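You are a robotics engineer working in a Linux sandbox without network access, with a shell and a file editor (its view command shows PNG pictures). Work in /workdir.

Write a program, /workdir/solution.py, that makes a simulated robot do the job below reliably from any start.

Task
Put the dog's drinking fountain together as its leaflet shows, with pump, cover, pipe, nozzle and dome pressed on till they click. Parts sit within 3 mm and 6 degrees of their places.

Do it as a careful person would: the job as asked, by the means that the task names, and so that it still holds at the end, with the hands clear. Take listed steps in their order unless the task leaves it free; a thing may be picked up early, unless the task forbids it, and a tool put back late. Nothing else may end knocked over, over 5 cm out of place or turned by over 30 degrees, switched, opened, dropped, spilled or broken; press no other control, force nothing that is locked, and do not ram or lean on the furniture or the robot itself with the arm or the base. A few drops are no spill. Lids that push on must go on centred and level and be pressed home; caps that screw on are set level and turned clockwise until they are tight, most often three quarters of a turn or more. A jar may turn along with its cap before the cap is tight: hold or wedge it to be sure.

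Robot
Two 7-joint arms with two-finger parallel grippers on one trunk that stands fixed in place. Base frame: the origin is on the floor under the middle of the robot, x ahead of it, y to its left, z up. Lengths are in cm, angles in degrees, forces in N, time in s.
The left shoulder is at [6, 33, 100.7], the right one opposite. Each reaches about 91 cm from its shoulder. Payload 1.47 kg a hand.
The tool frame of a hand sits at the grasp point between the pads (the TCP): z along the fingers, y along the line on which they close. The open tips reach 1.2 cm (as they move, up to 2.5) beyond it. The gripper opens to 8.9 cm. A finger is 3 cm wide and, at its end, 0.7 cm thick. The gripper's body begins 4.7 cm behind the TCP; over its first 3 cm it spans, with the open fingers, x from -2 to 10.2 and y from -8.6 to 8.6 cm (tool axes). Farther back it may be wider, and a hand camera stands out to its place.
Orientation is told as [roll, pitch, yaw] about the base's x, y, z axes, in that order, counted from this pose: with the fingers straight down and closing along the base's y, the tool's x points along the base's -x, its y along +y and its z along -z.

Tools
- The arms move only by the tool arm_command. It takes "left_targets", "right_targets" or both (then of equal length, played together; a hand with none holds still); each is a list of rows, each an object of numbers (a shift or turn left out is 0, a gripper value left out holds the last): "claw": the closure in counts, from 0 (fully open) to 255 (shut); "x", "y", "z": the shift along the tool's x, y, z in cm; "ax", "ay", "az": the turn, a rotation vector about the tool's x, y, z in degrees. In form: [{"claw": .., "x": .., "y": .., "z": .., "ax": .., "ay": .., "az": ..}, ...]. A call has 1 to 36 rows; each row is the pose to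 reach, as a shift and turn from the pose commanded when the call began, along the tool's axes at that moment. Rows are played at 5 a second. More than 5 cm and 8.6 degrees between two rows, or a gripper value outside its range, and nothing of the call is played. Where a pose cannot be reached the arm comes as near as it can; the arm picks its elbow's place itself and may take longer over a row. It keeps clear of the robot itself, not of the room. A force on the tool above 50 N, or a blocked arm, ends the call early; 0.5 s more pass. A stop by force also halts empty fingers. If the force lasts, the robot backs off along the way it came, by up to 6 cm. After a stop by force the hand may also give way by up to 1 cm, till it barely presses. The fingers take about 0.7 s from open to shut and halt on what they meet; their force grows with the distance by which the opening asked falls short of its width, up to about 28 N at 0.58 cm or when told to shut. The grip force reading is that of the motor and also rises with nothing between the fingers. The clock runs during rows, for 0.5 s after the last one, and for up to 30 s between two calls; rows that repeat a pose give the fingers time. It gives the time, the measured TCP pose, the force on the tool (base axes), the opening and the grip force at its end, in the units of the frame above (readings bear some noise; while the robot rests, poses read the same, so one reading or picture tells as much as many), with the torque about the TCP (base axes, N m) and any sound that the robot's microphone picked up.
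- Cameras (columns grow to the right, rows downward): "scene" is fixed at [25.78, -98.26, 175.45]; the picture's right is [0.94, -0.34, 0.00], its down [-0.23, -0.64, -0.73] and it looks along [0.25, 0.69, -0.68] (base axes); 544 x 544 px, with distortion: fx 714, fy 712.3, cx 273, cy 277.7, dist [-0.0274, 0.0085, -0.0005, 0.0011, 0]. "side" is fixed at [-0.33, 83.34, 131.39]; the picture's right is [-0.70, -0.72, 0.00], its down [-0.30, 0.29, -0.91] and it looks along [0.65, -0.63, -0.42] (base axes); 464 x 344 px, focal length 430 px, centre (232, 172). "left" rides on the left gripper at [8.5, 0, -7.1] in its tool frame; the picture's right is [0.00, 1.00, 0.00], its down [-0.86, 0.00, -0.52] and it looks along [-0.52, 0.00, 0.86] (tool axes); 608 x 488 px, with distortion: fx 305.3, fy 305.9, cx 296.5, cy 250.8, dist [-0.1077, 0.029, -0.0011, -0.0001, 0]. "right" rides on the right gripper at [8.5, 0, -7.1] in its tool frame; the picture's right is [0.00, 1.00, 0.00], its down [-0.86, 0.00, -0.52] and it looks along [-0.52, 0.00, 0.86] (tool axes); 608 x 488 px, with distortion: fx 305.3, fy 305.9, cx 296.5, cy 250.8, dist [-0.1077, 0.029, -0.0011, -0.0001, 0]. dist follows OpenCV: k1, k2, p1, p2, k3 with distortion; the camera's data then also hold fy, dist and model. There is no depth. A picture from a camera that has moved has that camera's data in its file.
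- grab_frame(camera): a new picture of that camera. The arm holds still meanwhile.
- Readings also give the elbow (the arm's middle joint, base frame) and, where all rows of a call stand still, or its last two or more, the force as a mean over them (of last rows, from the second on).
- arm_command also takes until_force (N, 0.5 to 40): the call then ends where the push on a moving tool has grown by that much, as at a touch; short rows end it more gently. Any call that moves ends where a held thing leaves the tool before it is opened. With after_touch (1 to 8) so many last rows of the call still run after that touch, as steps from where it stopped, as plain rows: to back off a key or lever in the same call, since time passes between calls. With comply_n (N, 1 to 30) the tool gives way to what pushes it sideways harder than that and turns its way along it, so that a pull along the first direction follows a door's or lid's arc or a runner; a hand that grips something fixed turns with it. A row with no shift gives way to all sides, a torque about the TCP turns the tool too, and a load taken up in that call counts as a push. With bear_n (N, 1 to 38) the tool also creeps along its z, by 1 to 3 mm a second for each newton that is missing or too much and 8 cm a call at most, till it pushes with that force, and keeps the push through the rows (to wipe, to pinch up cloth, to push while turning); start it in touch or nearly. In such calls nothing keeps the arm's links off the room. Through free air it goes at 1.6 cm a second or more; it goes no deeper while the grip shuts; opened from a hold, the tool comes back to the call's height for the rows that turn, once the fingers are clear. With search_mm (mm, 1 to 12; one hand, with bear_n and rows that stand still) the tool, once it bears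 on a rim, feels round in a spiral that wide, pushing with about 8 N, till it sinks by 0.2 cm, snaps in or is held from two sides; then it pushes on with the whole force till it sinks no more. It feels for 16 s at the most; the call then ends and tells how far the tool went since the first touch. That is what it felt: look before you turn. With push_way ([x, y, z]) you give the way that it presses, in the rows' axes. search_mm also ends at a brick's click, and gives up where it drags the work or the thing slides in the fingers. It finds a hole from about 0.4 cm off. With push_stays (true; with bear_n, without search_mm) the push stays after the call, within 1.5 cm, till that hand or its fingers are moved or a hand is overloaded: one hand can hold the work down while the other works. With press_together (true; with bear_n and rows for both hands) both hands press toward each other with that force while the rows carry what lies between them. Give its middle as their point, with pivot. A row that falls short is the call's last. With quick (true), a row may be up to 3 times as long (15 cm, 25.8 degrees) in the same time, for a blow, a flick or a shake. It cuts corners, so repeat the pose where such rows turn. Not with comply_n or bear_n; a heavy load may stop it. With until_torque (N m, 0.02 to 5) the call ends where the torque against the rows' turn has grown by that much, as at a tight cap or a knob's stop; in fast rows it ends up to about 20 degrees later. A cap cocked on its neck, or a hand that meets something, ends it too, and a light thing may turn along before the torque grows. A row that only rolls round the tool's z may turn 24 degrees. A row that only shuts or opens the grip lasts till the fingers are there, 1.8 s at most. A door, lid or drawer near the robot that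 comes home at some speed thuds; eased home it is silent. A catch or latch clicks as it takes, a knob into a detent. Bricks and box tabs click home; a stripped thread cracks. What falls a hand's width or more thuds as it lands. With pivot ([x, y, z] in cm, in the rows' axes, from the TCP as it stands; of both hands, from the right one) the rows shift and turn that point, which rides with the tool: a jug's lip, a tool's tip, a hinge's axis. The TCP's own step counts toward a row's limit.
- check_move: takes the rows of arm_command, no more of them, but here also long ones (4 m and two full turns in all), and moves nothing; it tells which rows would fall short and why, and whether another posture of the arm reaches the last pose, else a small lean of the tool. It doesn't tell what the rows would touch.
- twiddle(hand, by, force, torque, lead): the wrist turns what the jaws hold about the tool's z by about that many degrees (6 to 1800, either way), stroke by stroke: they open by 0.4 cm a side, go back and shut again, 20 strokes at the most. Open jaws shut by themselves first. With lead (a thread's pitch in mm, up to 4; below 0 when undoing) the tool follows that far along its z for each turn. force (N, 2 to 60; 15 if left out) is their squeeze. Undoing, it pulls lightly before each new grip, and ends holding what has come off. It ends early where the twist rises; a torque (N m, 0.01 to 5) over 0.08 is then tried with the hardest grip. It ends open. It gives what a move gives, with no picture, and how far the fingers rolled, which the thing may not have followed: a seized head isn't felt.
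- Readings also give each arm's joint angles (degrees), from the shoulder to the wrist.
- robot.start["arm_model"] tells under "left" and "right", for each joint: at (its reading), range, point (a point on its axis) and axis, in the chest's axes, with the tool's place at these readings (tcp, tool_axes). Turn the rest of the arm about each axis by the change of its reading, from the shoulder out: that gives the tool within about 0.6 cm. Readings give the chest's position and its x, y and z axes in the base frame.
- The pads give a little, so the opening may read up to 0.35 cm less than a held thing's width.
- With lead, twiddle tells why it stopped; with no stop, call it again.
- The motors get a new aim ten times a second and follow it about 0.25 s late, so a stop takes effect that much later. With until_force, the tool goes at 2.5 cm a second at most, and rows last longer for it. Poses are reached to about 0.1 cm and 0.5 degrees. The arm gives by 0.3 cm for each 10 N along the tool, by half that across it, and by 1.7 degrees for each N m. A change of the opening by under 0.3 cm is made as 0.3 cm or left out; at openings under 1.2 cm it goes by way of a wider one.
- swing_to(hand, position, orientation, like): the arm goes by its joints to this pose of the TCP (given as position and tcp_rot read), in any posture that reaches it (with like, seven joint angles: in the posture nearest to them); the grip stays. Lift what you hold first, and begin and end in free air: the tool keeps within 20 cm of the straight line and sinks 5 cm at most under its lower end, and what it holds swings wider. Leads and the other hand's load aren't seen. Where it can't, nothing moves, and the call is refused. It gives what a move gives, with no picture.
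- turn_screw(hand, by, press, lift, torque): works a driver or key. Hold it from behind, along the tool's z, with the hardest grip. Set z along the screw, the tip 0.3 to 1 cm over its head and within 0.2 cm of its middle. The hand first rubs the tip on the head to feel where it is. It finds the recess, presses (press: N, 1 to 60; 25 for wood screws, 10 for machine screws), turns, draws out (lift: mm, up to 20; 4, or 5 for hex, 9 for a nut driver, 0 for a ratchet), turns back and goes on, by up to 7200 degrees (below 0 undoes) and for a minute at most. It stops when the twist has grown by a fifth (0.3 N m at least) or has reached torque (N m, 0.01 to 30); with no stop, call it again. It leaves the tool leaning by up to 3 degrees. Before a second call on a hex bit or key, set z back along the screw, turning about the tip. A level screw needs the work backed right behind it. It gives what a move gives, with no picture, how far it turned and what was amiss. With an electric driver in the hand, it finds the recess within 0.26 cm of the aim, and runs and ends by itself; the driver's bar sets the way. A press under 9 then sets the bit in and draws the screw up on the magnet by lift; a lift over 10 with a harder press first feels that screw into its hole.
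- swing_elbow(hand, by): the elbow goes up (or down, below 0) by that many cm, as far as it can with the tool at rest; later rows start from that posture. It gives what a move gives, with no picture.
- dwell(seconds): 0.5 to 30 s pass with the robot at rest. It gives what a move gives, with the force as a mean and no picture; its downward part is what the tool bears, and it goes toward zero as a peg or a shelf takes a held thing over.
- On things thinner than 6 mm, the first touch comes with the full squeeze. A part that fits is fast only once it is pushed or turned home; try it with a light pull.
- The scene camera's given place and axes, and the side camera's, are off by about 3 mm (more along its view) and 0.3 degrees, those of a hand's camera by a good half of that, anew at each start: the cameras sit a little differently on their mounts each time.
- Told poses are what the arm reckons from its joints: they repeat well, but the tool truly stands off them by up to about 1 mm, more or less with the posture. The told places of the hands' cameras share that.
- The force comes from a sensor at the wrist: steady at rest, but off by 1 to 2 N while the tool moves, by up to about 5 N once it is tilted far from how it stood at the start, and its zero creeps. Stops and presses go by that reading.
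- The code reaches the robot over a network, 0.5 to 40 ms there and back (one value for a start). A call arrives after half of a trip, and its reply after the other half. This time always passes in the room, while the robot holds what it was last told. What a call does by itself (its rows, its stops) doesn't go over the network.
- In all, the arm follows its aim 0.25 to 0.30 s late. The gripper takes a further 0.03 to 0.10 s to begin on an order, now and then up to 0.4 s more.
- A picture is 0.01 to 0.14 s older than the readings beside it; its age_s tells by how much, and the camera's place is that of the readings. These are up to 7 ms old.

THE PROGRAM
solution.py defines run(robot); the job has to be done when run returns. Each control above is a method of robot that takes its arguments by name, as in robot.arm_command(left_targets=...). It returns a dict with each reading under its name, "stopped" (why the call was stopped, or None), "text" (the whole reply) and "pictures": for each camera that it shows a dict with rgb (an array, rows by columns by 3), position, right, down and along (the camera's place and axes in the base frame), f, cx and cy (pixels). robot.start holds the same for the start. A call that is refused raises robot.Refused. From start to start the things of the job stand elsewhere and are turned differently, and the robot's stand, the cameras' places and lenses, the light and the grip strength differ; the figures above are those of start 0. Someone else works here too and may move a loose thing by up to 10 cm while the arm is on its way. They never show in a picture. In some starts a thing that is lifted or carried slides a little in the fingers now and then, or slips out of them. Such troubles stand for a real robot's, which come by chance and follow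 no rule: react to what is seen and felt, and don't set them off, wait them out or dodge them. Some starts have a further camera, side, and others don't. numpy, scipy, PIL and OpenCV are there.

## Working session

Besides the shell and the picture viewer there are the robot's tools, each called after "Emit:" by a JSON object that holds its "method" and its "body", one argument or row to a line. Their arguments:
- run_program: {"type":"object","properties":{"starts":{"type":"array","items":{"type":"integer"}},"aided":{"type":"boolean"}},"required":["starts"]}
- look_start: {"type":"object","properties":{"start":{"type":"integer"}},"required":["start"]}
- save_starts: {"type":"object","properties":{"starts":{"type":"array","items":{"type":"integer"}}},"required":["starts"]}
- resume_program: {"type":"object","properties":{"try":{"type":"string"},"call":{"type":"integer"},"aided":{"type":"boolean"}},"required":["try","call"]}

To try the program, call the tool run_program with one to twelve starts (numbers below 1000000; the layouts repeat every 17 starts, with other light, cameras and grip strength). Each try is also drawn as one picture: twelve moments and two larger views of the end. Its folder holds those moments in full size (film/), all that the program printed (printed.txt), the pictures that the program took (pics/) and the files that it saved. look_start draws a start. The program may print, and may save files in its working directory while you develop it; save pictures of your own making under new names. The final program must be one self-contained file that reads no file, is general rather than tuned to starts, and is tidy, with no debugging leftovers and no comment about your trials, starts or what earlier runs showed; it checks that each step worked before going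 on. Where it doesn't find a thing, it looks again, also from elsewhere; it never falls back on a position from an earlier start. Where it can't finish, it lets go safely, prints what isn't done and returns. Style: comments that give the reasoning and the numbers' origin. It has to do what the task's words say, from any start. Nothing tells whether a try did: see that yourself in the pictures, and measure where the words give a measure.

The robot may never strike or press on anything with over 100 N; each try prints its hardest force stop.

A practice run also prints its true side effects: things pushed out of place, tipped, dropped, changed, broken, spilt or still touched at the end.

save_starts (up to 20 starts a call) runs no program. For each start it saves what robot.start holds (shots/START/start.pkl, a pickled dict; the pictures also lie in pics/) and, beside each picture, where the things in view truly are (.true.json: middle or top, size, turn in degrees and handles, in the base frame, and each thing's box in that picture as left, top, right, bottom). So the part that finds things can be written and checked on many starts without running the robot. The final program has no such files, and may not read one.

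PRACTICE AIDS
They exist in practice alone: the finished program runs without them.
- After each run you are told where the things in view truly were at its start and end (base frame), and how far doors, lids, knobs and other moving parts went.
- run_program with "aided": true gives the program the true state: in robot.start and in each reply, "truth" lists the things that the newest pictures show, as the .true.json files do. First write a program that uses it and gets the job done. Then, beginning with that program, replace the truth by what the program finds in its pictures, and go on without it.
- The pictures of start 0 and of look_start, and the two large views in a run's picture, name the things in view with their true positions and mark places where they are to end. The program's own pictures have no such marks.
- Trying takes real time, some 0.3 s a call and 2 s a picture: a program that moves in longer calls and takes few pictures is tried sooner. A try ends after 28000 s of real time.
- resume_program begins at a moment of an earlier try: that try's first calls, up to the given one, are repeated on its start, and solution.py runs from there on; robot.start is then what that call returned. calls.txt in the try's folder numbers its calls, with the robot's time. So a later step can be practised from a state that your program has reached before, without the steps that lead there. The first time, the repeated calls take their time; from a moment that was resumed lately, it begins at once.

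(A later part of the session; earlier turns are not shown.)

Emit:
{"method": "run_program", "body": {
  "starts": [121,122,123,124,125,126,127,128,129,130,131,132],
  "aided": true
}}

```text
start 121: the program ran to its end; ended at 1288 s after 723 calls; force stops 0; side effects: none; picture: runs/026_start121/film.png
truly, at the start (base frame, cm): fountain basin middle [70.6, 6.5, 77.1], turned -9.0 degrees; impeller middle [53.9, 6.0, 75.3], turned -154.0 degrees; foam sleeve middle [50.9, -21.3, 75.7], turned 32.0 degrees; slotted tower middle [84.2, 28.8, 78.0], turned -155.0 degrees; filter holder middle [68.1, 46.8, 75.5], turned 157.0 degrees; charcoal filter middle [61.4, -13.8, 74.9], turned 97.0 degrees; charcoal filter middle [59.2, -37.7, 74.9], turned -101.0 degrees; steel drinking plate middle [76.1, -14.5, 75.2], turned 74.0 degrees; pump middle [79.6, -30.1, 75.6], turned 47.0 degrees; pump cover middle [48.4, -4.4, 75.6], turned 135.0 degrees; riser pipe middle [49.4, 30.2, 79.1], turned -83.0 degrees; nozzle middle [62.2, 26.6, 75.3], turned 169.0 degrees; splash dome middle [61.9, 34.5, 75.0], turned 161.0 degrees; peg stand middle [49.4, 30.2, 75.9], turned -83.0 degrees
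truly, at the end (base frame, cm): fountain basin middle [70.6, 6.5, 77.1], turned -9.0 degrees; impeller middle [70.7, 6.4, 77.5], turned 178.0 degrees; foam sleeve middle [70.6, 6.5, 77.3], turned 51.0 degrees; slotted tower middle [70.6, 6.5, 78.6], turned -167.0 degrees; filter holder middle [70.6, 6.4, 83.3], turned 157.0 degrees; charcoal filter middle [69.2, 4.0, 84.5], turned 151.0 degrees; charcoal filter middle [72.1, 8.8, 84.5], turned -34.0 degrees; steel drinking plate middle [76.1, -14.5, 75.2], turned 74.0 degrees; pump middle [70.6, 6.5, 76.2], turned 76.0 degrees; pump cover middle [70.6, 6.5, 78.8], turned 164.0 degrees; riser pipe middle [70.6, 6.5, 83.5], turned -90.0 degrees; nozzle middle [62.2, 26.6, 75.3], turned 169.0 degrees; splash dome middle [61.9, 34.5, 75.0], turned 161.0 degrees; peg stand middle [49.4, 30.2, 75.9], turned -83.0 degrees
The drops: ['impeller', 'filter', 'nozzle', 'sleeve', 'tower']
The impeller: slipped (test).
The impeller: there is no way to bring it to its place.
The foam sleeve: slipped (test).
The slotted tower: slipped (test).
The charcoal filter: slipped (test).
The charcoal filter: its top is +0.9 cm off.
The charcoal filter: there is no way to bring it to its place.
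The charcoal filter: its top is +0.9 cm off.
The charcoal filter: there is no way to bring it to its place.
The charcoal filter: it is nowhere to be seen.
Not done: the charcoal filter could not be fitted.
{'arm_command': 3277.0, 'grab_frame': 165.6, 'check_move': 123.2, 'swing_to': 200.0} real 4134 cpu 212 mounts [array([-0.08,  0.08, -0.12]), array([ 0.07, -0.01, -0.22])] level 74.02025373976556

start 122: the program ran to its end; ended at 1280 s after 768 calls; force stops 0; side effects: none; picture: runs/026_start122/film.png
truly, at the start (base frame, cm): fountain basin middle [66.1, 1.5, 77.1], turned -94.0 degrees; impeller middle [56.7, 38.1, 75.3], turned -91.0 degrees; foam sleeve middle [54.4, -37.3, 75.7], turned -69.0 degrees; slotted tower middle [62.8, 24.0, 78.0], turned 59.0 degrees; filter holder middle [84.1, 39.8, 75.5], turned 146.0 degrees; charcoal filter middle [60.0, -21.6, 74.9], turned -70.0 degrees; charcoal filter middle [64.4, -43.5, 74.9], turned 89.0 degrees; steel drinking plate middle [74.9, -25.3, 75.2], turned 169.0 degrees; pump middle [51.9, -14.4, 75.6], turned 4.0 degrees; pump cover middle [44.4, -0.7, 75.6], turned 30.0 degrees; riser pipe middle [48.7, 20.0, 79.1], turned -93.0 degrees; nozzle middle [53.5, 44.4, 75.3], turned 18.0 degrees; splash dome middle [91.3, 21.1, 75.0], turned 153.0 degrees; peg stand middle [48.7, 20.0, 75.9], turned -93.0 degrees
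truly, at the end (base frame, cm): fountain basin middle [66.1, 1.5, 77.1], turned -94.0 degrees; impeller middle [66.1, 1.6, 77.5], turned -133.0 degrees; foam sleeve middle [66.1, 1.5, 77.3], turned -45.0 degrees; slotted tower middle [66.2, 1.5, 78.6], turned 45.0 degrees; filter holder middle [66.2, 1.5, 83.3], turned 121.0 degrees; charcoal filter middle [63.8, 0.0, 83.7], turned 121.0 degrees; charcoal filter middle [68.6, 3.0, 83.7], turned -58.0 degrees; steel drinking plate middle [66.2, 1.5, 85.2], turned -166.0 degrees; pump middle [66.1, 1.5, 76.2], turned 44.0 degrees; pump cover middle [66.1, 1.5, 78.8], turned 45.0 degrees; riser pipe middle [66.1, 1.5, 83.5], turned -107.0 degrees; nozzle middle [66.1, 1.5, 88.2], turned 148.0 degrees; splash dome middle [66.1, 1.5, 89.9], turned 136.0 degrees
The drops: ['filter', 'pump', 'holder', 'dome', 'plate']
The pump: the pump is no longer where it was.
The pump: slipped (test).
The pump: it is nowhere to be seen.
The pump: the arm fell short of its aim.
The pump: as it is held now, the hand has no room.
The filter holder: slipped (test).
The charcoal filter: slipped (test).
The charcoal filter: there is no way to put it down as it is held.
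The steel plate: slipped (test).
The check: filter[ 0.2 -0.2  0. ]/0 filter[0.  0.2 0. ]/0 nozzle[-0.   0.   0.1]/5 clicks 4
The dome: slipped (test).
The check: filter[ 0.2 -0.2  0. ]/0 filter[0.  0.2 0. ]/0 nozzle[-0.  0.  0.]/1 dome[ 0.  -0.   0.1]/1 clicks 5
The fountain is put together.
{'arm_command': 3781.4, 'grab_frame': 175.5, 'check_move': 75.7, 'swing_to': 60.0} real 4433 cpu 173 mounts [array([-0.12, -0.06, -0.  ]), array([-0.08, -0.02,  0.02])] level 74.05525373976556

start 123: the program ran to its end; ended at 351 s after 181 calls; force stops 0; side effects: none; picture: runs/026_start123/film.png
truly, at the start (base frame, cm): fountain basin middle [67.1, 6.7, 77.1], turned 90.0 degrees; impeller middle [58.4, 20.8, 75.3], turned 150.0 degrees; foam sleeve middle [64.1, -8.1, 75.7], turned -95.0 degrees; slotted tower middle [71.1, 25.2, 78.0], turned 97.0 degrees; filter holder middle [74.6, 45.0, 75.5], turned 57.0 degrees; charcoal filter middle [53.3, -23.7, 74.9], turned 16.0 degrees; charcoal filter middle [50.2, -34.6, 74.9], turned 3.0 degrees; steel drinking plate middle [77.3, -19.9, 75.2], turned 111.0 degrees; pump middle [48.9, -10.7, 75.6], turned 74.0 degrees; pump cover middle [49.5, 19.8, 75.6], turned 164.0 degrees; riser pipe middle [50.4, 33.5, 79.1], turned -82.0 degrees; nozzle middle [80.5, 32.5, 75.3], turned -83.0 degrees; splash dome middle [82.9, 24.2, 75.0], turned -67.0 degrees; peg stand middle [50.4, 33.5, 75.9], turned -82.0 degrees
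truly, at the end (base frame, cm): fountain basin middle [67.1, 6.7, 77.1], turned 90.0 degrees; impeller middle [67.9, 22.3, 75.0], turned 175.0 degrees; foam sleeve middle [64.1, -8.1, 75.7], turned -95.0 degrees; slotted tower middle [71.1, 25.2, 78.0], turned 97.0 degrees; filter holder middle [74.6, 45.0, 75.5], turned 57.0 degrees; charcoal filter middle [53.3, -23.7, 74.9], turned 16.0 degrees; charcoal filter middle [50.2, -34.6, 74.9], turned 3.0 degrees; steel drinking plate middle [77.3, -19.9, 75.2], turned 111.0 degrees; pump middle [67.1, 6.7, 76.2], turned 86.0 degrees; pump cover middle [49.5, 19.8, 75.6], turned 164.0 degrees; riser pipe middle [50.4, 33.5, 79.1], turned -82.0 degrees; nozzle middle [80.5, 32.5, 75.3], turned -83.0 degrees; splash dome middle [82.9, 24.2, 75.0], turned -67.0 degrees; peg stand middle [50.4, 33.5, 75.9], turned -82.0 degrees
The drops: ['impeller', 'holder', 'filter', 'cover']
The impeller: slipped (test).
The impeller: there is no way to bring it to its place.
The impeller: there is no way to bring it to its place.
The impeller: the fingers did not close on it as they should.
The impeller: there is no way to bring it to its place.
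The impeller: there is no way to bring it to its place.
Not done: the impeller could not be fitted.
{'arm_command': 978.9, 'grab_frame': 57.4, 'check_move': 26.2, 'swing_to': 15.8} real 1327 cpu 114 mounts [array([0.11, 0.03, 0.02]), array([ 0.03,  0.07, -0.1 ])] level 73.97525373976555

start 124: the program ran to its end; ended at 943 s after 593 calls; force stops 0; side effects: none; picture: runs/026_start124/film.png
truly, at the start (base frame, cm): fountain basin middle [68.5, 9.2, 77.1], turned -5.0 degrees; impeller middle [53.2, 25.7, 76.1], turned -9.0 degrees; foam sleeve middle [51.8, -30.8, 75.7], turned 167.0 degrees; slotted tower middle [67.5, 26.7, 78.0], turned 171.0 degrees; filter holder middle [71.0, 42.3, 75.5], turned -166.0 degrees; charcoal filter middle [45.4, 10.1, 74.9], turned 60.0 degrees; charcoal filter middle [62.3, -23.0, 74.9], turned 52.0 degrees; steel drinking plate middle [80.7, -20.2, 75.2], turned 108.0 degrees; pump middle [72.3, -35.2, 75.6], turned -68.0 degrees; pump cover middle [57.5, -10.6, 75.6], turned -165.0 degrees; riser pipe middle [53.8, 32.1, 79.1], turned -75.0 degrees; nozzle middle [63.2, 28.4, 75.3], turned 89.0 degrees; splash dome middle [84.0, 31.5, 75.0], turned -93.0 degrees; peg stand middle [53.8, 32.1, 75.9], turned -75.0 degrees
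truly, at the end (base frame, cm): fountain basin middle [68.5, 9.2, 77.1], turned -5.0 degrees; impeller middle [68.5, 9.2, 77.5], turned 30.0 degrees; foam sleeve middle [68.5, 9.3, 77.3], turned -137.0 degrees; slotted tower middle [68.5, 9.2, 78.6], turned 154.0 degrees; filter holder middle [68.6, 9.2, 83.3], turned 165.0 degrees; charcoal filter middle [69.2, 11.9, 83.7], turned -15.0 degrees; charcoal filter middle [67.8, 6.6, 83.7], turned 165.0 degrees; steel drinking plate middle [68.6, 9.3, 85.2], turned 123.0 degrees; pump middle [68.5, 9.2, 76.2], turned -112.0 degrees; pump cover middle [68.5, 9.2, 78.8], turned 76.0 degrees; riser pipe middle [68.5, 9.2, 83.5], turned -86.0 degrees; nozzle middle [68.5, 9.2, 88.2], turned -74.0 degrees; splash dome middle [68.5, 9.2, 89.9], turned -108.0 degrees; peg stand middle [53.8, 32.1, 75.9], turned -75.0 degrees
The drops: ['pump', 'holder', 'sleeve', 'cover', 'nozzle']
The pump: slipped (test).
The pump cover: slipped (test).
The foam sleeve: slipped (test).
The filter holder: slipped (test).
The nozzle: slipped (test).
The check: nozzle[-0. -0.  0.]/1 clicks 4
The check: nozzle[-0. -0.  0.]/0 dome[ 0.  -0.   0.1]/0 clicks 5
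The fountain is put together.
{'arm_command': 2771.6, 'grab_frame': 107.3, 'check_move': 76.4, 'swing_to': 33.9} real 3263 cpu 125 mounts [array([-0.04, -0.12,  0.09]), array([-0.08, -0.05,  0.13])] level 73.94025373976555

start 125: the program ran to its end; ended at 817 s after 405 calls; force stops 0; side effects: none; picture: runs/026_start125/film.png
truly, at the start (base frame, cm): fountain basin middle [66.6, 0.9, 77.1], turned -170.0 degrees; impeller middle [55.8, 40.1, 75.3], turned -156.0 degrees; foam sleeve middle [61.4, -25.2, 75.7], turned 108.0 degrees; slotted tower middle [61.2, 25.0, 78.0], turned -171.0 degrees; filter holder middle [77.5, 40.0, 75.5], turned -116.0 degrees; charcoal filter middle [46.9, -4.4, 74.9], turned 135.0 degrees; charcoal filter middle [52.9, -37.5, 74.9], turned 7.0 degrees; steel drinking plate middle [75.7, -24.0, 75.2], turned 29.0 degrees; pump middle [52.4, -24.1, 75.6], turned -127.0 degrees; pump cover middle [63.6, -40.1, 75.6], turned -133.0 degrees; riser pipe middle [49.4, 24.8, 79.1], turned -89.0 degrees; nozzle middle [82.5, 13.5, 75.3], turned 33.0 degrees; splash dome middle [73.5, 26.6, 75.0], turned -80.0 degrees; peg stand middle [49.4, 24.8, 75.9], turned -89.0 degrees
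truly, at the end (base frame, cm): fountain basin middle [66.6, 0.9, 77.1], turned -170.0 degrees; impeller middle [66.7, 0.8, 77.5], turned 163.0 degrees; foam sleeve middle [67.9, 1.3, 79.8], turned 116.0 degrees; slotted tower middle [61.2, 25.0, 78.0], turned -171.0 degrees; filter holder middle [77.5, 40.0, 75.5], turned -116.0 degrees; charcoal filter middle [46.9, -4.4, 74.9], turned 135.0 degrees; charcoal filter middle [52.9, -37.5, 74.9], turned 7.0 degrees; steel drinking plate middle [75.7, -24.0, 75.2], turned 29.0 degrees; pump middle [66.6, 0.9, 76.2], turned -114.0 degrees; pump cover middle [66.6, 0.9, 78.8], turned -93.0 degrees; riser pipe middle [49.4, 24.8, 79.1], turned -89.0 degrees; nozzle middle [82.5, 13.5, 75.3], turned 33.0 degrees; splash dome middle [73.5, 26.6, 75.0], turned -80.0 degrees
The drops: ['filter', 'pipe', 'nozzle', 'cover']
The pump cover: slipped (test).
The foam sleeve: its top is +2.8 cm off.
The foam sleeve: the foam sleeve is no longer where it was.
The foam sleeve: it is nowhere to be seen.
The foam sleeve: it is nowhere to be seen.
The foam sleeve: it is nowhere to be seen.
The foam sleeve: it is nowhere to be seen.
Not done: the foam sleeve could not be fitted.
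{'arm_command': 1908.5, 'grab_frame': 117.0, 'check_move': 13.7, 'swing_to': 132.7} real 2440 cpu 121 mounts [array([ 0.03, -0.15, -0.19]), array([-0.05,  0.01,  0.1 ])] level 73.97025373976555

start 126: the program ran to its end; ended at 874 s after 589 calls; force stops 0; side effects: none; picture: runs/026_start126/film.png
truly, at the start (base frame, cm): fountain basin middle [66.9, 9.6, 77.1], turned -84.0 degrees; impeller middle [47.4, 27.1, 75.3], turned -102.0 degrees; foam sleeve middle [44.7, -16.2, 75.7], turned 59.0 degrees; slotted tower middle [63.6, 27.7, 78.0], turned -55.0 degrees; filter holder middle [72.7, 49.3, 75.5], turned 65.0 degrees; charcoal filter middle [46.5, 0.9, 74.9], turned 127.0 degrees; charcoal filter middle [64.3, -37.4, 74.9], turned -60.0 degrees; steel drinking plate middle [65.7, -15.6, 75.2], turned -86.0 degrees; pump middle [48.3, 19.9, 75.6], turned -113.0 degrees; pump cover middle [51.6, -27.5, 75.6], turned -150.0 degrees; riser pipe middle [53.4, 34.7, 79.1], turned -87.0 degrees; nozzle middle [48.6, 42.3, 75.8], turned -177.0 degrees; splash dome middle [79.5, 28.8, 75.0], turned 127.0 degrees; peg stand middle [53.4, 34.7, 75.9], turned -87.0 degrees
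truly, at the end (base frame, cm): fountain basin middle [66.9, 9.6, 77.1], turned -84.0 degrees; impeller middle [66.9, 9.5, 77.5], turned -99.0 degrees; foam sleeve middle [66.9, 9.6, 77.3], turned 91.0 degrees; slotted tower middle [66.9, 9.6, 78.6], turned -72.0 degrees; filter holder middle [66.9, 9.6, 83.3], turned 14.0 degrees; charcoal filter middle [66.1, 12.4, 83.7], turned 14.0 degrees; charcoal filter middle [67.4, 6.8, 83.7], turned -168.0 degrees; steel drinking plate middle [66.9, 9.6, 85.2], turned -68.0 degrees; pump middle [66.9, 9.6, 76.2], turned -114.0 degrees; pump cover middle [66.9, 9.6, 78.8], turned -119.0 degrees; riser pipe middle [66.9, 9.6, 83.6], turned -101.0 degrees; nozzle middle [66.9, 9.6, 88.2], turned 162.0 degrees; splash dome middle [66.9, 9.6, 89.9], turned 107.0 degrees; peg stand middle [53.4, 34.7, 75.9], turned -87.0 degrees
The drops: ['tower', 'filter', 'dome', 'plate', 'pipe']
The riser pipe: slipped (test).
The slotted tower: slipped (test).
The charcoal filter: slipped (test).
The steel plate: slipped (test).
The nozzle: it has to be taken in another way.
The check: filter[-0.2  0.   0. ]/0 nozzle[-0.  0.  0.]/0 clicks 4
The dome: slipped (test).
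The check: filter[-0.2  0.   0. ]/0 nozzle[-0.  0.  0.]/0 dome[ 0.  -0.   0.1]/0 clicks 5
The fountain is put together.
{'arm_command': 2785.5, 'grab_frame': 110.1, 'check_move': 120.5, 'swing_to': 12.2} real 3277 cpu 105 mounts [array([-0.3 ,  0.18, -0.15]), array([ 0.06, -0.15, -0.29])] level 73.99025373976556

start 127: the program ran to its end; ended at 1318 s after 671 calls; force stops 0; side effects: none; picture: runs/026_start127/film.png
truly, at the start (base frame, cm): fountain basin middle [66.2, -1.7, 77.1], turned -87.0 degrees; impeller middle [69.2, 24.8, 75.3], turned 173.0 degrees; foam sleeve middle [62.4, -45.8, 75.7], turned 160.0 degrees; slotted tower middle [52.4, 47.2, 78.0], turned -71.0 degrees; filter holder middle [67.3, 43.5, 75.5], turned -134.0 degrees; charcoal filter middle [49.7, -10.2, 74.9], turned -88.0 degrees; charcoal filter middle [48.0, -27.5, 74.9], turned -101.0 degrees; steel drinking plate middle [75.1, -32.7, 75.2], turned 162.0 degrees; pump middle [55.8, -28.1, 75.6], turned 176.0 degrees; pump cover middle [78.9, -18.4, 75.6], turned -28.0 degrees; riser pipe middle [52.0, 24.9, 79.1], turned -97.0 degrees; nozzle middle [48.0, 2.2, 75.3], turned -121.0 degrees; splash dome middle [72.6, 18.2, 75.0], turned 89.0 degrees; peg stand middle [52.0, 24.9, 75.9], turned -97.0 degrees
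truly, at the end (base frame, cm): fountain basin middle [66.2, -1.7, 77.1], turned -87.0 degrees; impeller middle [66.2, -1.8, 77.5], turned 149.0 degrees; foam sleeve middle [66.2, -1.7, 77.3], turned -156.0 degrees; slotted tower middle [66.2, -1.8, 78.6], turned -53.0 degrees; filter holder middle [66.2, -1.8, 83.3], turned 178.0 degrees; charcoal filter middle [66.2, 1.0, 83.7], turned -1.0 degrees; charcoal filter middle [44.4, -23.6, 76.5], turned -109.0 degrees; steel drinking plate middle [75.1, -32.7, 75.2], turned 162.0 degrees; pump middle [66.2, -1.7, 76.2], turned -154.0 degrees; riser pipe middle [66.2, -1.7, 83.5], turned -121.0 degrees; nozzle middle [48.0, 2.2, 75.3], turned -121.0 degrees; splash dome middle [72.6, 18.2, 75.0], turned 89.0 degrees
The drops: ['filter', 'tower', 'plate', 'nozzle']
The slotted tower: slipped (test).
The charcoal filter: slipped (test).
The charcoal filter: it is nowhere to be seen.
The charcoal filter: it is nowhere to be seen.
The charcoal filter: it is nowhere to be seen.
The charcoal filter: it is nowhere to be seen.
The charcoal filter: it is nowhere to be seen.
The charcoal filter: it is nowhere to be seen.
Not done: the charcoal filter could not be fitted.
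{'arm_command': 3134.4, 'grab_frame': 180.6, 'check_move': 30.3, 'swing_to': 296.7} real 3964 cpu 188 mounts [array([-0.14,  0.1 ,  0.39]), array([-0.07,  0.07, -0.17])] level 74.1065487352419

start 128: the program ran to its end; ended at 319 s after 139 calls; force stops 0; side effects: none; picture: runs/026_start128/film.png
truly, at the start (base frame, cm): fountain basin middle [69.1, -2.2, 77.1], turned -88.0 degrees; impeller middle [56.1, 42.0, 75.3], turned -116.0 degrees; foam sleeve middle [54.1, -35.9, 75.7], turned -49.0 degrees; slotted tower middle [67.3, 36.5, 78.0], turned -15.0 degrees; filter holder middle [76.1, 18.1, 75.5], turned -63.0 degrees; charcoal filter middle [70.5, -24.8, 74.9], turned -81.0 degrees; charcoal filter middle [69.0, -48.5, 74.9], turned 21.0 degrees; steel drinking plate middle [86.6, -37.8, 75.2], turned 139.0 degrees; pump middle [55.1, -20.6, 75.6], turned -9.0 degrees; pump cover middle [57.9, -27.0, 75.6], turned -163.0 degrees; riser pipe middle [54.7, 24.9, 79.1], turned -90.0 degrees; nozzle middle [74.6, 34.2, 75.3], turned 154.0 degrees; splash dome middle [49.9, 7.5, 75.0], turned -158.0 degrees; peg stand middle [54.7, 24.9, 75.9], turned -90.0 degrees
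truly, at the end (base frame, cm): 
The drops: ['impeller', 'dome', 'tower', 'pipe', 'plate']
The impeller: slipped (test).
The impeller: there is no way to bring it to its place.
The impeller: there is no way to bring it to its place.
The impeller: there is no way to bring it to its place.
The impeller: there is no way to bring it to its place.
The impeller: there is no way to bring it to its place.
Not done: the impeller could not be fitted.
{'arm_command': 834.4, 'grab_frame': 39.7, 'check_move': 10.6} real 1130 cpu 92 mounts [array([-0.09,  0.02,  0.15]), array([-0.34,  0.08,  0.14])] level 73.98525373976557

start 129: the program ran to its end; ended at 315 s after 149 calls; force stops 0; side effects: none; picture: runs/026_start129/film.png
truly, at the start (base frame, cm): fountain basin middle [65.0, 2.0, 77.1], turned -90.0 degrees; impeller middle [49.2, 43.5, 75.3], turned 173.0 degrees; foam sleeve middle [64.9, -28.9, 75.7], turned 20.0 degrees; slotted tower middle [70.4, 17.6, 78.0], turned 89.0 degrees; filter holder middle [75.7, 31.5, 75.5], turned 89.0 degrees; charcoal filter middle [47.7, -24.3, 74.9], turned 63.0 degrees; charcoal filter middle [59.4, -41.9, 74.9], turned -155.0 degrees; steel drinking plate middle [79.3, -17.8, 75.2], turned -98.0 degrees; pump middle [58.6, -17.1, 75.6], turned 109.0 degrees; pump cover middle [49.8, -38.7, 75.6], turned 73.0 degrees; riser pipe middle [53.1, 28.9, 79.1], turned -88.0 degrees; nozzle middle [52.5, 35.9, 76.1], turned -98.0 degrees; splash dome middle [83.3, 14.2, 75.0], turned 29.0 degrees; peg stand middle [53.1, 28.9, 75.9], turned -88.0 degrees
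truly, at the end (base frame, cm): 
The drops: ['cover', 'plate', 'sleeve', 'impeller', 'pump']
The pump: slipped (test).
The impeller: slipped (test).
The impeller: there is no way to bring it to its place.
The impeller: there is no way to bring it to its place.
The impeller: there is no way to bring it to its place.
The impeller: there is no way to bring it to its place.
The impeller: there is no way to bring it to its place.
Not done: the impeller could not be fitted.
{'arm_command': 763.1, 'swing_to': 8.5, 'grab_frame': 49.1, 'check_move': 76.3} real 1165 cpu 93 mounts [array([-0.09,  0.11,  0.31]), array([-0.13,  0.06, -0.04])] level 74.00025373976555

start 130: the program ran to its end; ended at 1490 s after 888 calls; force stops 0; side effects: none; picture: runs/026_start130/film.png
truly, at the start (base frame, cm): fountain basin middle [75.8, 13.2, 77.1], turned 7.0 degrees; impeller middle [55.4, 48.9, 75.3], turned 66.0 degrees; foam sleeve middle [61.5, -26.1, 75.7], turned -90.0 degrees; slotted tower middle [76.0, 31.8, 78.0], turned -81.0 degrees; filter holder middle [70.6, 52.0, 75.5], turned -57.0 degrees; charcoal filter middle [64.2, -9.1, 74.9], turned 88.0 degrees; charcoal filter middle [73.9, -32.9, 74.9], turned -32.0 degrees; steel drinking plate middle [77.9, -7.9, 75.2], turned -93.0 degrees; pump middle [66.1, -18.5, 75.6], turned -74.0 degrees; pump cover middle [57.1, -15.2, 75.6], turned 166.0 degrees; riser pipe middle [55.4, 35.5, 79.1], turned -102.0 degrees; nozzle middle [51.0, 21.2, 75.3], turned -95.0 degrees; splash dome middle [49.1, 8.8, 75.0], turned 98.0 degrees; peg stand middle [55.4, 35.5, 75.9], turned -102.0 degrees
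truly, at the end (base frame, cm): fountain basin middle [75.9, 13.2, 77.1], turned 7.0 degrees; impeller middle [75.8, 13.2, 77.5], turned 83.0 degrees; foam sleeve middle [75.9, 13.2, 77.3], turned -60.0 degrees; slotted tower middle [75.9, 13.2, 78.6], turned 80.0 degrees; filter holder middle [75.9, 13.2, 83.3], turned -43.0 degrees; charcoal filter middle [73.9, 11.2, 83.7], turned 136.0 degrees; charcoal filter middle [77.9, 15.2, 83.7], turned -42.0 degrees; steel drinking plate middle [75.9, 13.2, 85.2], turned -76.0 degrees; pump middle [75.9, 13.2, 76.2], turned -29.0 degrees; pump cover middle [75.9, 13.2, 78.8], turned 88.0 degrees; riser pipe middle [75.9, 13.2, 83.5], turned -119.0 degrees; nozzle middle [75.9, 13.2, 88.2], turned 155.0 degrees; splash dome middle [76.8, 15.6, 87.3], turned -113.0 degrees; peg stand middle [55.4, 35.5, 75.9], turned -102.0 degrees
The drops: ['plate', 'cover', 'pump', 'filter', 'tower']
The pump: slipped (test).
The impeller: stopped in row 7 (left hand): the held thing left the tool; the commanded pose is now the measured one.
The pump cover: slipped (test).
The slotted tower: slipped (test).
The charcoal filter: slipped (test).
The steel plate: slipped (test).
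The check: nozzle[-0.   0.   0.2]/1 clicks 4
The dome: stopped in row 6 (left hand): the held thing left the tool; the commanded pose is now the measured one.
The dome: its top is -0.8 cm off.
The dome: it is nowhere to be seen.
The dome: it is nowhere to be seen.
The dome: it is nowhere to be seen.
The dome: it is nowhere to be seen.
Not done: the dome could not be fitted.
{'arm_command': 4328.5, 'grab_frame': 197.7, 'check_move': 158.0, 'swing_to': 165.1} real 5193 cpu 183 mounts [array([ 0.02, -0.09, -0.21]), array([ 0.12,  0.07, -0.09])] level 73.97525373976556

start 131: the program ran to its end; ended at 342 s after 147 calls; force stops 0; side effects: none; picture: runs/026_start131/film.png
truly, at the start (base frame, cm): fountain basin middle [70.9, -4.5, 77.1], turned -91.0 degrees; impeller middle [50.2, 29.8, 75.3], turned 63.0 degrees; foam sleeve middle [59.1, -32.2, 75.7], turned -125.0 degrees; slotted tower middle [73.3, 35.7, 78.0], turned -21.0 degrees; filter holder middle [74.0, 19.2, 75.5], turned -30.0 degrees; charcoal filter middle [50.7, -21.5, 74.9], turned 149.0 degrees; charcoal filter middle [77.8, -46.9, 74.9], turned 160.0 degrees; steel drinking plate middle [85.4, -34.3, 75.2], turned 0.0 degrees; pump middle [50.8, 12.9, 75.6], turned -100.0 degrees; pump cover middle [65.6, -19.7, 75.6], turned -168.0 degrees; riser pipe middle [59.9, 20.5, 79.1], turned -85.0 degrees; nozzle middle [65.8, 40.5, 75.3], turned -91.0 degrees; splash dome middle [52.3, 39.6, 75.0], turned 70.0 degrees; peg stand middle [59.9, 20.5, 75.9], turned -85.0 degrees
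truly, at the end (base frame, cm): fountain basin middle [70.8, -4.6, 77.1], turned -91.0 degrees; impeller middle [50.2, 29.9, 75.0], turned 28.0 degrees; foam sleeve middle [59.1, -32.2, 75.7], turned -125.0 degrees; slotted tower middle [73.3, 35.7, 78.0], turned -21.0 degrees; filter holder middle [74.0, 19.2, 75.5], turned -30.0 degrees; charcoal filter middle [50.7, -21.5, 74.9], turned 149.0 degrees; charcoal filter middle [77.8, -46.9, 74.9], turned 160.0 degrees; steel drinking plate middle [85.4, -34.3, 75.2], turned 0.0 degrees; pump middle [70.8, -4.6, 76.2], turned -114.0 degrees; pump cover middle [65.6, -19.7, 75.6], turned -168.0 degrees; riser pipe middle [59.9, 20.5, 79.1], turned -85.0 degrees; nozzle middle [65.8, 40.5, 75.3], turned -91.0 degrees; splash dome middle [52.3, 39.6, 75.0], turned 70.0 degrees
The drops: ['tower', 'plate', 'filter', 'sleeve', 'impeller']
The impeller: there is no way to bring it to its place.
The impeller: there is no way to bring it to its place.
The impeller: there is no way to bring it to its place.
The impeller: there is no way to bring it to its place.
The impeller: slipped (test).
The impeller: there is no way to bring it to its place.
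Not done: the impeller could not be fitted.
{'arm_command': 854.3, 'grab_frame': 42.9, 'check_move': 7.4, 'swing_to': 13.1} real 1195 cpu 112 mounts [array([-0.04, -0.2 , -0.06]), array([-0.03,  0.23, -0.18])] level 73.99025373976556

start 132: the program ran to its end; ended at 1120 s after 586 calls; force stops 0; side effects: none; picture: runs/026_start132/film.png
truly, at the start (base frame, cm): fountain basin middle [68.5, -1.3, 77.1], turned -81.0 degrees; impeller middle [47.3, 16.3, 76.1], turned 27.0 degrees; foam sleeve middle [61.9, -31.6, 75.7], turned -166.0 degrees; slotted tower middle [50.7, 2.9, 78.0], turned 27.0 degrees; filter holder middle [66.4, 36.3, 75.5], turned 45.0 degrees; charcoal filter middle [59.4, -19.6, 74.9], turned 174.0 degrees; charcoal filter middle [57.0, -47.0, 74.9], turned -164.0 degrees; steel drinking plate middle [79.3, -33.1, 75.2], turned 11.0 degrees; pump middle [52.2, -6.0, 75.6], turned -50.0 degrees; pump cover middle [47.0, -30.6, 75.6], turned -172.0 degrees; riser pipe middle [50.0, 24.6, 79.1], turned -87.0 degrees; nozzle middle [47.6, -13.0, 75.3], turned 95.0 degrees; splash dome middle [85.7, -5.8, 75.0], turned -33.0 degrees; peg stand middle [50.0, 24.6, 75.9], turned -87.0 degrees
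truly, at the end (base frame, cm): fountain basin middle [68.5, -1.3, 77.1], turned -81.0 degrees; impeller middle [68.5, -1.2, 77.5], turned -2.0 degrees; foam sleeve middle [68.5, -1.3, 77.3], turned -141.0 degrees; slotted tower middle [63.3, -3.4, 82.9], turned 33.0 degrees; filter holder middle [66.4, 36.3, 75.5], turned 45.0 degrees; charcoal filter middle [59.4, -19.6, 74.9], turned 174.0 degrees; charcoal filter middle [57.0, -47.0, 74.9], turned -164.0 degrees; steel drinking plate middle [79.3, -33.1, 75.2], turned 11.0 degrees; pump middle [68.5, -1.3, 76.2], turned -79.0 degrees; pump cover middle [68.5, -1.3, 78.8], turned -141.0 degrees; riser pipe middle [68.5, -1.2, 83.5], turned -60.0 degrees; nozzle middle [47.6, -13.0, 75.3], turned 95.0 degrees; splash dome middle [85.7, -5.8, 75.0], turned -33.0 degrees
The drops: ['tower', 'filter', 'plate', 'pipe']
The impeller: it has to be taken in another way.
The impeller: there is no way to bring it to its place.
The riser pipe: slipped (test).
The slotted tower: slipped (test).
The slotted tower: it is nowhere to be seen.
The slotted tower: it is nowhere to be seen.
The slotted tower: it is nowhere to be seen.
The slotted tower: it is nowhere to be seen.
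The slotted tower: it is nowhere to be seen.
Not done: the slotted tower could not be fitted.
{'arm_command': 2569.8, 'grab_frame': 137.8, 'check_move': 29.1, 'swing_to': 179.1} real 3262 cpu 198 mounts [array([-0.12, -0.17,  0.12]), array([-0.16, -0.11,  0.16])] level 74.0665487352419
```

```bash
cd /workdir; cut -c1-220 runs/026_start131/log.txt | sed -n 1,200p | grep -v nudge | head -120
```

```text
The drops: ['tower', 'plate', 'filter', 'sleeve', 'impeller']
 pic1 left t15 [ 51.81  52.03 105.15] tilt39 az0 w8.87
 pic2 left t18 [ 51.82  29.97 105.04] tilt39 az-1 w8.87
 pic3 left t20 [ 51.92   7.97 105.36] tilt39 az-0 w8.87
 pic4 right t28 [ 51.88 -52.06 105.82] tilt39 az-0 w8.87
 pic5 right t30 [ 51.81 -29.93 105.16] tilt39 az0 w8.87
 pic6 right t33 [ 51.86  -8.02 105.34] tilt39 az0 w8.87
  search basin: 0.70 [70.89 -4.54 77.13] lean0 e[-0.01 -0.04  0.03] a0.0 cpu7
  search filter holder: 0.59 [73.97 19.21 75.5 ] lean0 e[-0.03  0.01 -0.  ] a0.0 y0.6 cpu5
  search steel plate: 0.68 [ 85.45 -34.26  75.2 ] lean0 e[0.05 0.04 0.  ] a0.0 cpu3
  search peg stand: 0.56 [59.84 20.73 75.9 ] lean0 e[-0.06  0.23 -0.  ] a0.0 y-0.5 cpu7
  search charcoal filter: 0.77 [ 77.88 -46.84  74.82] lean0 e[ 0.08  0.06 -0.08] a0.0 y0.1 cpu4
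  search charcoal filter: 0.70 [ 50.77 -21.49  74.82] lean0 e[ 0.07  0.01 -0.08] a0.0 y-0.1 cpu4
  search slotted tower: 0.62 [73.4  35.67 78.  ] lean0 e[ 0.1  -0.03 -0.  ] a0.0 cpu3
  search riser pipe: none
  search foam sleeve: 0.63 [ 59.2  -32.13  75.7 ] lean0 e[0.1  0.07 0.  ] a0.0
  search dome: 0.83 [52.3  39.61 75.  ] lean0 e[-0.    0.01 -0.  ] a0.0
  search pump cover: 0.52 [ 65.64 -19.73  75.6 ] lean0 e[ 0.04 -0.03  0.  ] a0.0
  search nozzle: 0.59 [65.78 40.46 75.3 ] lean90 e[-0.02 -0.04 -0.  ] a0.2
  search pump: 0.64 [50.8  12.89 75.6 ] lean0 e[ 0.   -0.01  0.  ] a0.0
  search impeller: none cpu2
 pic7 left t70 [52.8  20.53 89.93] tilt39 az0 w8.87
  search riser pipe: none
  search impeller: 0.59 [59.84 20.15 76.05] lean180 e[ 9.64 -9.65  0.75] a180.0 cpu4
 pic8 left t79 [46.62 38.66 87.85] tilt39 az-0 w8.87
  search riser pipe: 0.45 [59.78 20.47 79.1 ] lean0 e[-0.12 -0.03 -0.  ] a0.0
   lower free=True off[-0.06  0.02 -0.04] q[ 38.  31.  -3. 106.   2.  42.   5.]
   sink free=False off[-0.09  0.04  2.02]
  FEEL 0.02 clicks=0 t99
  UNWIND left [-33. -33.  -0. 128.   0.  84.  -3.]
   lower free=True off[-0.05 -0.01 -0.05] q[  8.  36.  32. 105. -26.  46.  23.]
   sink free=False off[-0.03 -0.    1.96]
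  FEEL -0.04 clicks=0 t126
ROUTE pump right [51.14 13.23 77.93] tilt10 az45 -> seat
 pic9 right t142 [51.12 13.23 87.45] tilt10 az45 w8.8
  confirm pump True 0.69 [50.8  12.9  75.59] lean0 e[-0.   -0.   -0.01] a0.0
   lower free=True off[ 0.02 -0.04  0.01] q[44. 38.  2. 94. -2. 38.  2.]
 pic10 right t146 [51.15 13.19 80.6 ] tilt10 az45 w4.93
  confirm pump True 0.68 [50.8  12.82 75.59] lean0 e[ 0.   -0.08 -0.01] a0.0
   lower free=True off[0.02 0.06 0.  ] q[44. 41.  2. 94. -2. 36.  2.]
   grip 2.6 -> 3.35 24.9N F[ 0.1  0.3 -0.2]
 pic11 right t153 [68.22 -6.07 85.73] tilt10 az30 w3.35
  hold 0.64 d[-0.05 -0.02 -0.03] r[0. 0. 0.] e[-0.05 -0.01  0.04] a0.1
  stack True 0.66 [70.88 -4.66 77.12] e[-0.02 -0.16  0.02] a0.0 top e[-0.02 -0.16  0.02] a0.0
   lower free=True off[-0.04 -0.01  0.01] q[24. 52. -1. 70.  3. 49. -8.]
 pic12 right t157 [71.31 -4.42 80.69] tilt10 az30 w3.35
  hold 0.58 d[ 0.02 -0.01  0.01] r[0. 0. 0.] e[-0.04 -0.04 -0.01] a0.1
  stack True 0.60 [70.88 -4.6  77.12] e[-0.02 -0.1   0.02] a0.0 top e[-0.02 -0.1   0.02] a0.0
   sink free=False off[-0.03  0.02  0.86]
  INSERT True h0.16
   lower free=True off[-0.05  0.04  0.03] q[24. 54. -1. 64.  2. 54. -7.]
   sink free=False off[0.01 0.06 1.08]
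  !! t182 right heard=snap stopped=stopped in row 10 (right hand): the arm was blocked (hand on something outside); the commanded pose is now the measured one [71.46 -4.2  80.55] tilt8 az30 w1.4
  FEEL 0.16 clicks=1 t183
The impeller: there is no way to bring it to its place.
 pic13 right t194 [62.73 -4.63 97.09] tilt39 az-0 w8.87
  stack True 0.68 [70.83 -4.54 77.12] e[0.03 0.06 0.02] a0.0 top e[ 0.03  0.06 -0.01] a0.0
 pic14 right t195 [63.38 -4.26 97.09] tilt39 az0 w8.87
 pic15 right t196 [64.34 -4.18 92.25] tilt39 az-0 w8.87
  search impeller: 0.50 [90.96 24.69 74.98] lean77 e[40.76 -5.11 -0.32] a77.0 cpu3
The impeller: there is no way to bring it to its place.
 pic16 right t208 [62.63 -4.51 96.98] tilt39 az0 w8.87
  stack True 0.69 [70.9  -4.6  77.12] e[0.1  0.   0.02] a0.0 top e[ 0.1   0.01 -0.01] a0.0
 pic17 right t209 [56.24 -4.2  97.16] tilt39 az-1 w8.87
 pic18 right t211 [57.21 -4.26 92.12] tilt39 az0 w8.87
  search impeller: none cpu5
 pic19 left t227 [71.92 24.63 89.49] tilt39 az-0 w8.87
  search impeller: 0.55 [65.77  3.14 77.49] lean104 e[ 15.57 -26.66   2.19] a104.4 cpu3
The impeller: there is no way to bring it to its place.
 pic20 right t243 [63.   -4.71 98.4 ] tilt39 az-1 w8.87
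  stack True 0.70 [70.84 -4.51 77.12] e[0.04 0.09 0.02] a0.0 top e[ 0.04  0.09 -0.01] a0.0
 pic21 left t253 [63.71 24.68 98.69] tilt39 az0 w8.87
 pic22 left t255 [64.8  24.6  92.89] tilt39 az0 w8.87
  search impeller: none cpu3
 pic23 left t261 [58.76  3.1  88.47] tilt39 az-0 w8.87
  search impeller: 0.42 [57.38 19.64 75.89] lean90 e[  7.18 -10.16   0.59] a90.0 cpu3
The impeller: there is no way to bring it to its place.
 pic24 right t279 [62.84 -4.5  98.29] tilt39 az-0 w8.87
  stack True 0.68 [70.87 -4.58 77.12] e[0.07 0.02 0.02] a0.0 top e[ 0.07  0.02 -0.01] a0.0
 pic25 left t289 [50.72  3.14 98.48] tilt39 az0 w8.87
 pic26 left t291 [51.54  3.18 92.74] tilt39 az-0 w8.87
  search impeller: 0.62 [50.19 29.68 75.24] lean0 e[-0.01 -0.12 -0.06] a0.0
ROUTE impeller left [49.76 29.66 77.97] tilt10 az2 -> seat
 pic27 left t297 [49.81 29.59 86.35] tilt10 az2 w8.87
  confirm impeller True 0.83 [50.19 29.71 75.24] lean0 e[-0.01 -0.09 -0.06] a0.0
   lower free=True off[-0.02 -0.02 -0.07] q[-28.   8.  31. 144. -14.  20.  17.]
 pic28 left t301 [49.73 29.67 79.99] tilt10 az2 w3.69
  confirm impeller True 0.85 [50.17 29.68 75.24] lean0 e[-0.03 -0.12 -0.06] a0.0
   lower free=True off[ 0.01  0.03 -0.04] q[-29.  12.  30. 143. -23.  17.  25.]
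   grip 1.4 -> 2.17 22.1N F[ 0.1 -0.4  0.1]
  !! t307 left heard=thud stopped=None [53.9  22.36 88.88] tilt10 az-5 w2.76
  DROPPED impeller at [54.3  22.33 84.94]
The impeller: slipped (test).
 pic29 right t318 [62.77 -4.61 98.08] tilt39 az-0 w8.87
  stack True 0.68 [70.86 -4.54 77.12] e[0.06 0.06 0.02] a0.0 top e[ 0.06  0.06 -0.01] a0.0
 pic30 left t328 [45.68 22.41 99.01] tilt39 az-0 w8.83
 pic31 left t330 [46.75 22.28 93.08] tilt39 az-0 w8.83
  search impeller: 0.43 [50.28 29.04 75.24] lean180 e[ 0.08 -0.86  0.24] a104.0 cpu4
The impeller: there is no way to bring it to its place.
Not done: the impeller could not be fitted.
{'arm_command': 854.3, 'grab_frame': 42.9, 'check_move': 7.4, 'swing_to': 13.1} real 1195 cpu 112 mounts [array([-0.04, -0.2 , -0.06]), array([-0.03,  0.23, -0.18])] level 73.99025373976556
```

```bash
cd /workdir; cut -c1-220 runs/026_start125/log.txt | grep -v nudge | sed -n '/ROUTE foam/,$p' | head -60; diff -r tmp/src_ctx8 src | head -150
```

```text
ROUTE foam sleeve right [ 61.42 -25.16  76.58] tilt0 az15 -> seat
 pic25 right t311 [ 61.38 -25.1   87.33] tilt0 az15 w8.88
  confirm foam sleeve True 0.64 [ 61.04 -24.81  75.67] lean0 e[-0.06 -0.01 -0.03] a0.0
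   lower free=True off[ 0.04  0.06 -0.02] q[ 10.  29.  -2. 107.   2.  45.  -8.]
 pic26 right t315 [ 61.08 -24.75  80.25] tilt0 az15 w6.67
  confirm foam sleeve True 0.57 [ 61.05 -24.81  75.67] lean0 e[-0.05 -0.01 -0.03] a0.0
   lower free=True off[-0.02 -0.07 -0.03] q[ 10.  32.  -2. 108.   2.  39.  -8.]
   grip 4.4 -> 4.49 2.6N F[ 0.3 -0.2  2. ]
 pic27 right t322 [62.56 -1.51 84.6 ] tilt0 az30 w4.49
  hold 0.58 d[0.02 0.02 0.01] r[ 0. -0.  0.] e[-0.11 -0.12 -0.05] a0.0
  stack True 0.46 [66.53  0.95 77.1 ] e[-0.07  0.05 -0.  ] a0.0 top e[-0.07  0.05 -0.03] a0.0
   lower free=True off[-0.02 -0.06 -0.14] q[27. 55.  4. 56. -4. 68.  1.]
 pic28 right t325 [66.48  0.9  82.88] tilt0 az30 w4.49
  hold 0.59 d[-0.04  0.01 -0.03] r[ 0. -0. -0.] e[-0.13 -0.14 -0.04] a0.2
  stack True 0.48 [66.59  0.82 77.1 ] e[-0.01 -0.08 -0.  ] a0.0 top e[-0.   -0.08 -0.03] a0.0
   sink free=True off[ 0.04 -0.02  0.08]
   lower free=False off[ 0.11 -0.01  0.65] q[26. 48.  4. 70. -4. 54.  1.]
  FEEL 2.75 clicks=2 t336
   lower free=False off[ 0.06 -0.09  0.66] q[26. 48.  5. 70. -4. 54.  1.]
  FEEL 2.76 clicks=2 t340
   lower free=False off[ 0.05 -0.04  0.69] q[26. 48.  5. 70. -4. 55.  1.]
  FEEL 2.79 clicks=2 t344
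The foam sleeve: its top is +2.8 cm off.
 pic29 left t355 [58.45  0.77 98.18] tilt39 az-0 w8.88
  stack True 0.60 [66.47  0.81 77.1 ] e[-0.13 -0.09 -0.  ] a0.0 top e[-0.12 -0.09 -0.03] a0.0
 pic30 left t356 [58.94  1.29 98.22] tilt39 az0 w8.88
ROUTE foam sleeve right [67.04  1.08 83.37] tilt10 az30 -> seat cpu3
 pic31 right t373 [67.04  1.1  87.33] tilt10 az30 w8.81
  confirm foam sleeve False 0.26 [66.59  0.82 80.06] lean0 e[-1.31 -0.48  0.26] a42.0
  search foam sleeve: none
The foam sleeve: the foam sleeve is no longer where it was.
 pic32 left t385 [58.27  0.88 98.17] tilt39 az0 w8.88
  stack True 0.60 [66.46  0.84 77.1 ] e[-0.14 -0.06 -0.  ] a0.0 top e[-0.13 -0.06 -0.03] a0.0
 pic33 left t387 [58.94  0.98 98.17] tilt39 az-0 w8.88
 pic34 left t389 [59.87  1.13 92.67] tilt39 az0 w8.88
  search foam sleeve: none
 pic35 left t395 [47.21 50.01 87.97] tilt39 az-0 w8.88
  search foam sleeve: none
 pic36 left t398 [64.77 50.17 87.27] tilt39 az-0 w8.88
  search foam sleeve: none
  UNWIND left [-34. -33.   0. 128.   0.  85.  -3.]
 pic37 left t412 [46.84 29.99 90.92] tilt39 az-0 w8.88
  search foam sleeve: none
 pic38 left t416 [64.84 29.9  88.14] tilt39 az-0 w8.88
  search foam sleeve: none
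  UNWIND left [-33. -32.  -0. 128.  -0.  84.  -4.]
 pic39 left t427 [47.05  9.93 89.83] tilt39 az0 w8.88
  search foam sleeve: none
 pic40 left t431 [64.84  9.98 87.89] tilt39 az-0 w8.88
  search foam sleeve: none
  UNWIND left [-33. -32.   0. 128.   0.  85.  -4.]
 pic41 right t443 [ 46.92 -10.19  89.66] tilt39 az-0 w8.81
  search foam sleeve: none
 pic42 right t448 [64.76 -9.86 87.88] tilt39 az-0 w8.81
  search foam sleeve: none
  UNWIND right [-33. -32.   0. 128.   0.  84.  -3.]
 pic43 right t462 [ 46.84 -30.01  90.96] tilt39 az0 w8.81
  search foam sleeve: none
 pic44 right t465 [ 64.84 -30.07  88.12] tilt39 az0 w8.81
  search foam sleeve: none
diff -r tmp/src_ctx8/b_parts.py src/b_parts.py
16a17
>     squeeze: float = 0.8    # how far under its width the fingers are told to close; 0.6 gives their full force
61a63
> # A filter is held on its slanting arc, where the full force would squeeze it out of the fingers.
64c66
<     seat=8.9, entry=1.9, drop=1.55, face=(0, 3.2 * Y + 1.7 * Z), repeat=360, reversible=True)
---
>     seat=8.9, entry=1.9, drop=1.55, squeeze=0.4, face=(0, 3.2 * Y + 1.7 * Z), repeat=360, reversible=True, clarity=0.85)
122c124
<     return float(np.interp(opening, [0, 0.8, 1.9, 3.7, 5.4, 7.2, 8.9], [2.4, 2.47, 2.5, 2.43, 2.18, 1.79, 1.2]))
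---
>     return float(np.interp(opening, [0, 0.8, 1.9, 3.7, 5.4, 7.2, 8.9], [2.44, 2.47, 2.5, 2.43, 2.18, 1.79, 1.2]))
diff -r tmp/src_ctx8/d_scene.py src/d_scene.py
349c349,352
<                         found.append(guess)
---
>                         # A chance match in mid air is lost when the thing is let down.
>                         guess.pose = self.rested(guess)
>                         if (self.settle(guess, pictures, height=0) or 0) > self.bar_for(guess) - 0.07:
>                             found.append(guess)
361,362d363
<         best.pose = self.rested(best)
<         self.settle(best, pictures, height=0)
diff -r tmp/src_ctx8/e_arm.py src/e_arm.py
65a66,70
>     def pinches(self):
>         """Idle fingers read up to 0.4 N, and the foam, the softest part, pushes back with 2 N or more."""
>         return self.read("grip_force") > 0.7
> 
>     @property
67,68c72
<         """Fingers that have lost a hard part close further; those that have lost the foam feel no spring."""
<         return self.load and self.opening > width_of(self.load.kind) - 1.2 and self.read("grip_force") > 0.7
---
>         return self.load and self.pinches
72,73c76,81
<         """The arm picks its own elbow, and after wide moves it can be left with its joints near their stops."""
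<         return np.abs(self.read("joint angles")[[0, 2, 4]]).max() > 105
---
>         """The arm picks its own elbow, and after wide moves it can be left with its joints near their stops.
> 
>         From an upper arm that leans far back it would go on to that state as soon as it reaches out.
>         """
>         joints = self.read("joint angles")
>         return np.abs(joints[[0, 2, 4]]).max() > 105 or joints[1] < -58
diff -r tmp/src_ctx8/f_plan.py src/f_plan.py
34c34
<     tilts = [10, 19, 27, 33, 40, 50, 60] + [75, 90, 110, 130] * bool(kind.leans)
---
>     tilts = [10, 19, 27, 33, 40, 50, 60] + [75, 90] * bool(kind.leans)
41c41,45
<             yield tool, 0.6 / hold
---
>             # From 55 degrees on the camera sees the pipe end on, and could not tell how it leans.
>             yield tool, width, 0.6 / hold + (kind is PIPE and tilt > 55)
>             if kind.leans and not kind.reversible and abs(tilt) in (40, 50, 60):
>                 # The same from its other end, in case it has landed on its head.
>                 yield shift(0, 0, bottom + top) @ turn(Y * 180) @ tool, width, 0.6 / hold
55c59
<                 yield shift(side * (1.55 - inner), 0.3 + width / 2, 0) @ tool, 0.5 / depth + tilt / 60
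---
>                 yield shift(side * (1.55 - inner), 0.3 + width / 2, 0) @ tool, width, 0.5 / depth + tilt / 60
63c67
<                 yield turn(Z * side * slant) @ shift(aside, (5.4 + corner[1]) / 2, 0) @ tool, 2.0
---
>                 yield turn(Z * side * slant) @ shift(aside, (5.4 + corner[1]) / 2, 0) @ tool, 5.4 - corner[1], 2.0
68c72
<     """Tool poses in a part's own frame, and for each a cost that grows as the hold gets shorter."""
---
>     """Tool poses in a part's own frame; for each the width held, and a cost that grows as the hold gets shorter."""
106,107c110,111
<     def shortfall(self, tools, fingers):
<         """How much higher the hand would have to be."""
---
>     def shortfall(self, tools, fingers, tight=False):
>         """How much higher the hand would have to be; if `tight`, without the map's spare cell round each thing."""
109,110c113,114
<         points = carry(tools, skin)
<         return (self.layers[(*cells(points), closed)] + margins - points[..., 2]).max(-1)
---
>         points, layers = carry(tools, skin), -widened(-self.layers, CELL) if tight else self.layers
>         return (layers[(*cells(points), closed)] + margins - points[..., 2]).max(-1)
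209,210c213,214
<         """The first leg of the cheapest way to the seat, if any: the arm, the thing's pose and grasp, and where to."""
<         tools, holds = grasps(thing.kind)
---
>         """The first leg of the cheapest way to the seat, if any: arm, thing's pose, grasp, its width, and where to."""
>         tools, widths, holds = grasps(thing.kind)
226c230,232
<         return (self.arms[arm], poses[arm, grasp], tools[grasp], site) if np.isfinite(costs.min()) else None
---
>         if np.isinf(costs.min()):
>             return None
>         return self.arms[arm], poses[arm, grasp], tools[grasp], widths[grasp], site
diff -r tmp/src_ctx8/g_job.py src/g_job.py
33c33
<             if unwind and each.is_wound_up:
---
>             if unwind:
105,106c105,107
<         spot = next(self.planner.stops(PUMP, lying=False))[0].poses[0]
<         scene.level += self.feel(place_of(spot), opening=0, span=2.0, force=3)
---
>         # Each arm reckons its height wrongly by up to 0.1 cm, so both feel for the table.
>         spot = place_of(next(self.planner.stops(PUMP, lying=False))[0].poses[0])
>         scene.level += np.mean([self.feel(arm, spot, opening=0, span=2.0, force=3) for arm in self.arms[::-1]])
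131a133,135
>         if self.missing():
>             # With nothing better anywhere, what was doubted gets another chance.
>             scene.doubted.clear()
163c167
<         arm, pose, grasp, onward = route
---
>         arm, pose, grasp, width, onward = route
180,182c184,185
<         # A soft part is squeezed by no more than it takes to carry it: about 3 N.
<         arm.grip(width_of(kind) - 1.6 * kind.give if kind.give else 0)
<         if not -0.7 - kind.give < arm.opening - width_of(kind) < 0.4:
---
>         arm.grip(width - kind.squeeze)
>         if not (arm.pinches and -0.7 - kind.give < arm.opening - width < 0.4):
235,236c238,240
<             stop = max(0, site.room.shortfall(tool, site.fingers))
<             if stop > kind.drop + 0.4:
---
>             stops = [max(0, site.room.shortfall(tool, site.fingers, tight)) for tight in (False, True)]
>             stop = next((stop for stop in stops if stop <= kind.drop + 0.4), None)
>             if stop is None:
278c282
<     def feel(self, point, opening, span, force, clicks=np.inf):
---
>     def feel(self, preferred, point, opening, span, force, clicks=np.inf):
281c285
<             arm, tool = self.planner.pressing(point, opening, self.arm)
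---
>             arm, tool = self.planner.pressing(point, opening, preferred)
305c309
<             height = self.feel(carry(thing.pose, point), opening, kind.entry / 2 + 0.3, force, clicks)
---
>             height = self.feel(self.arm, carry(thing.pose, point), opening, kind.entry / 2 + 0.3, force, clicks)
```

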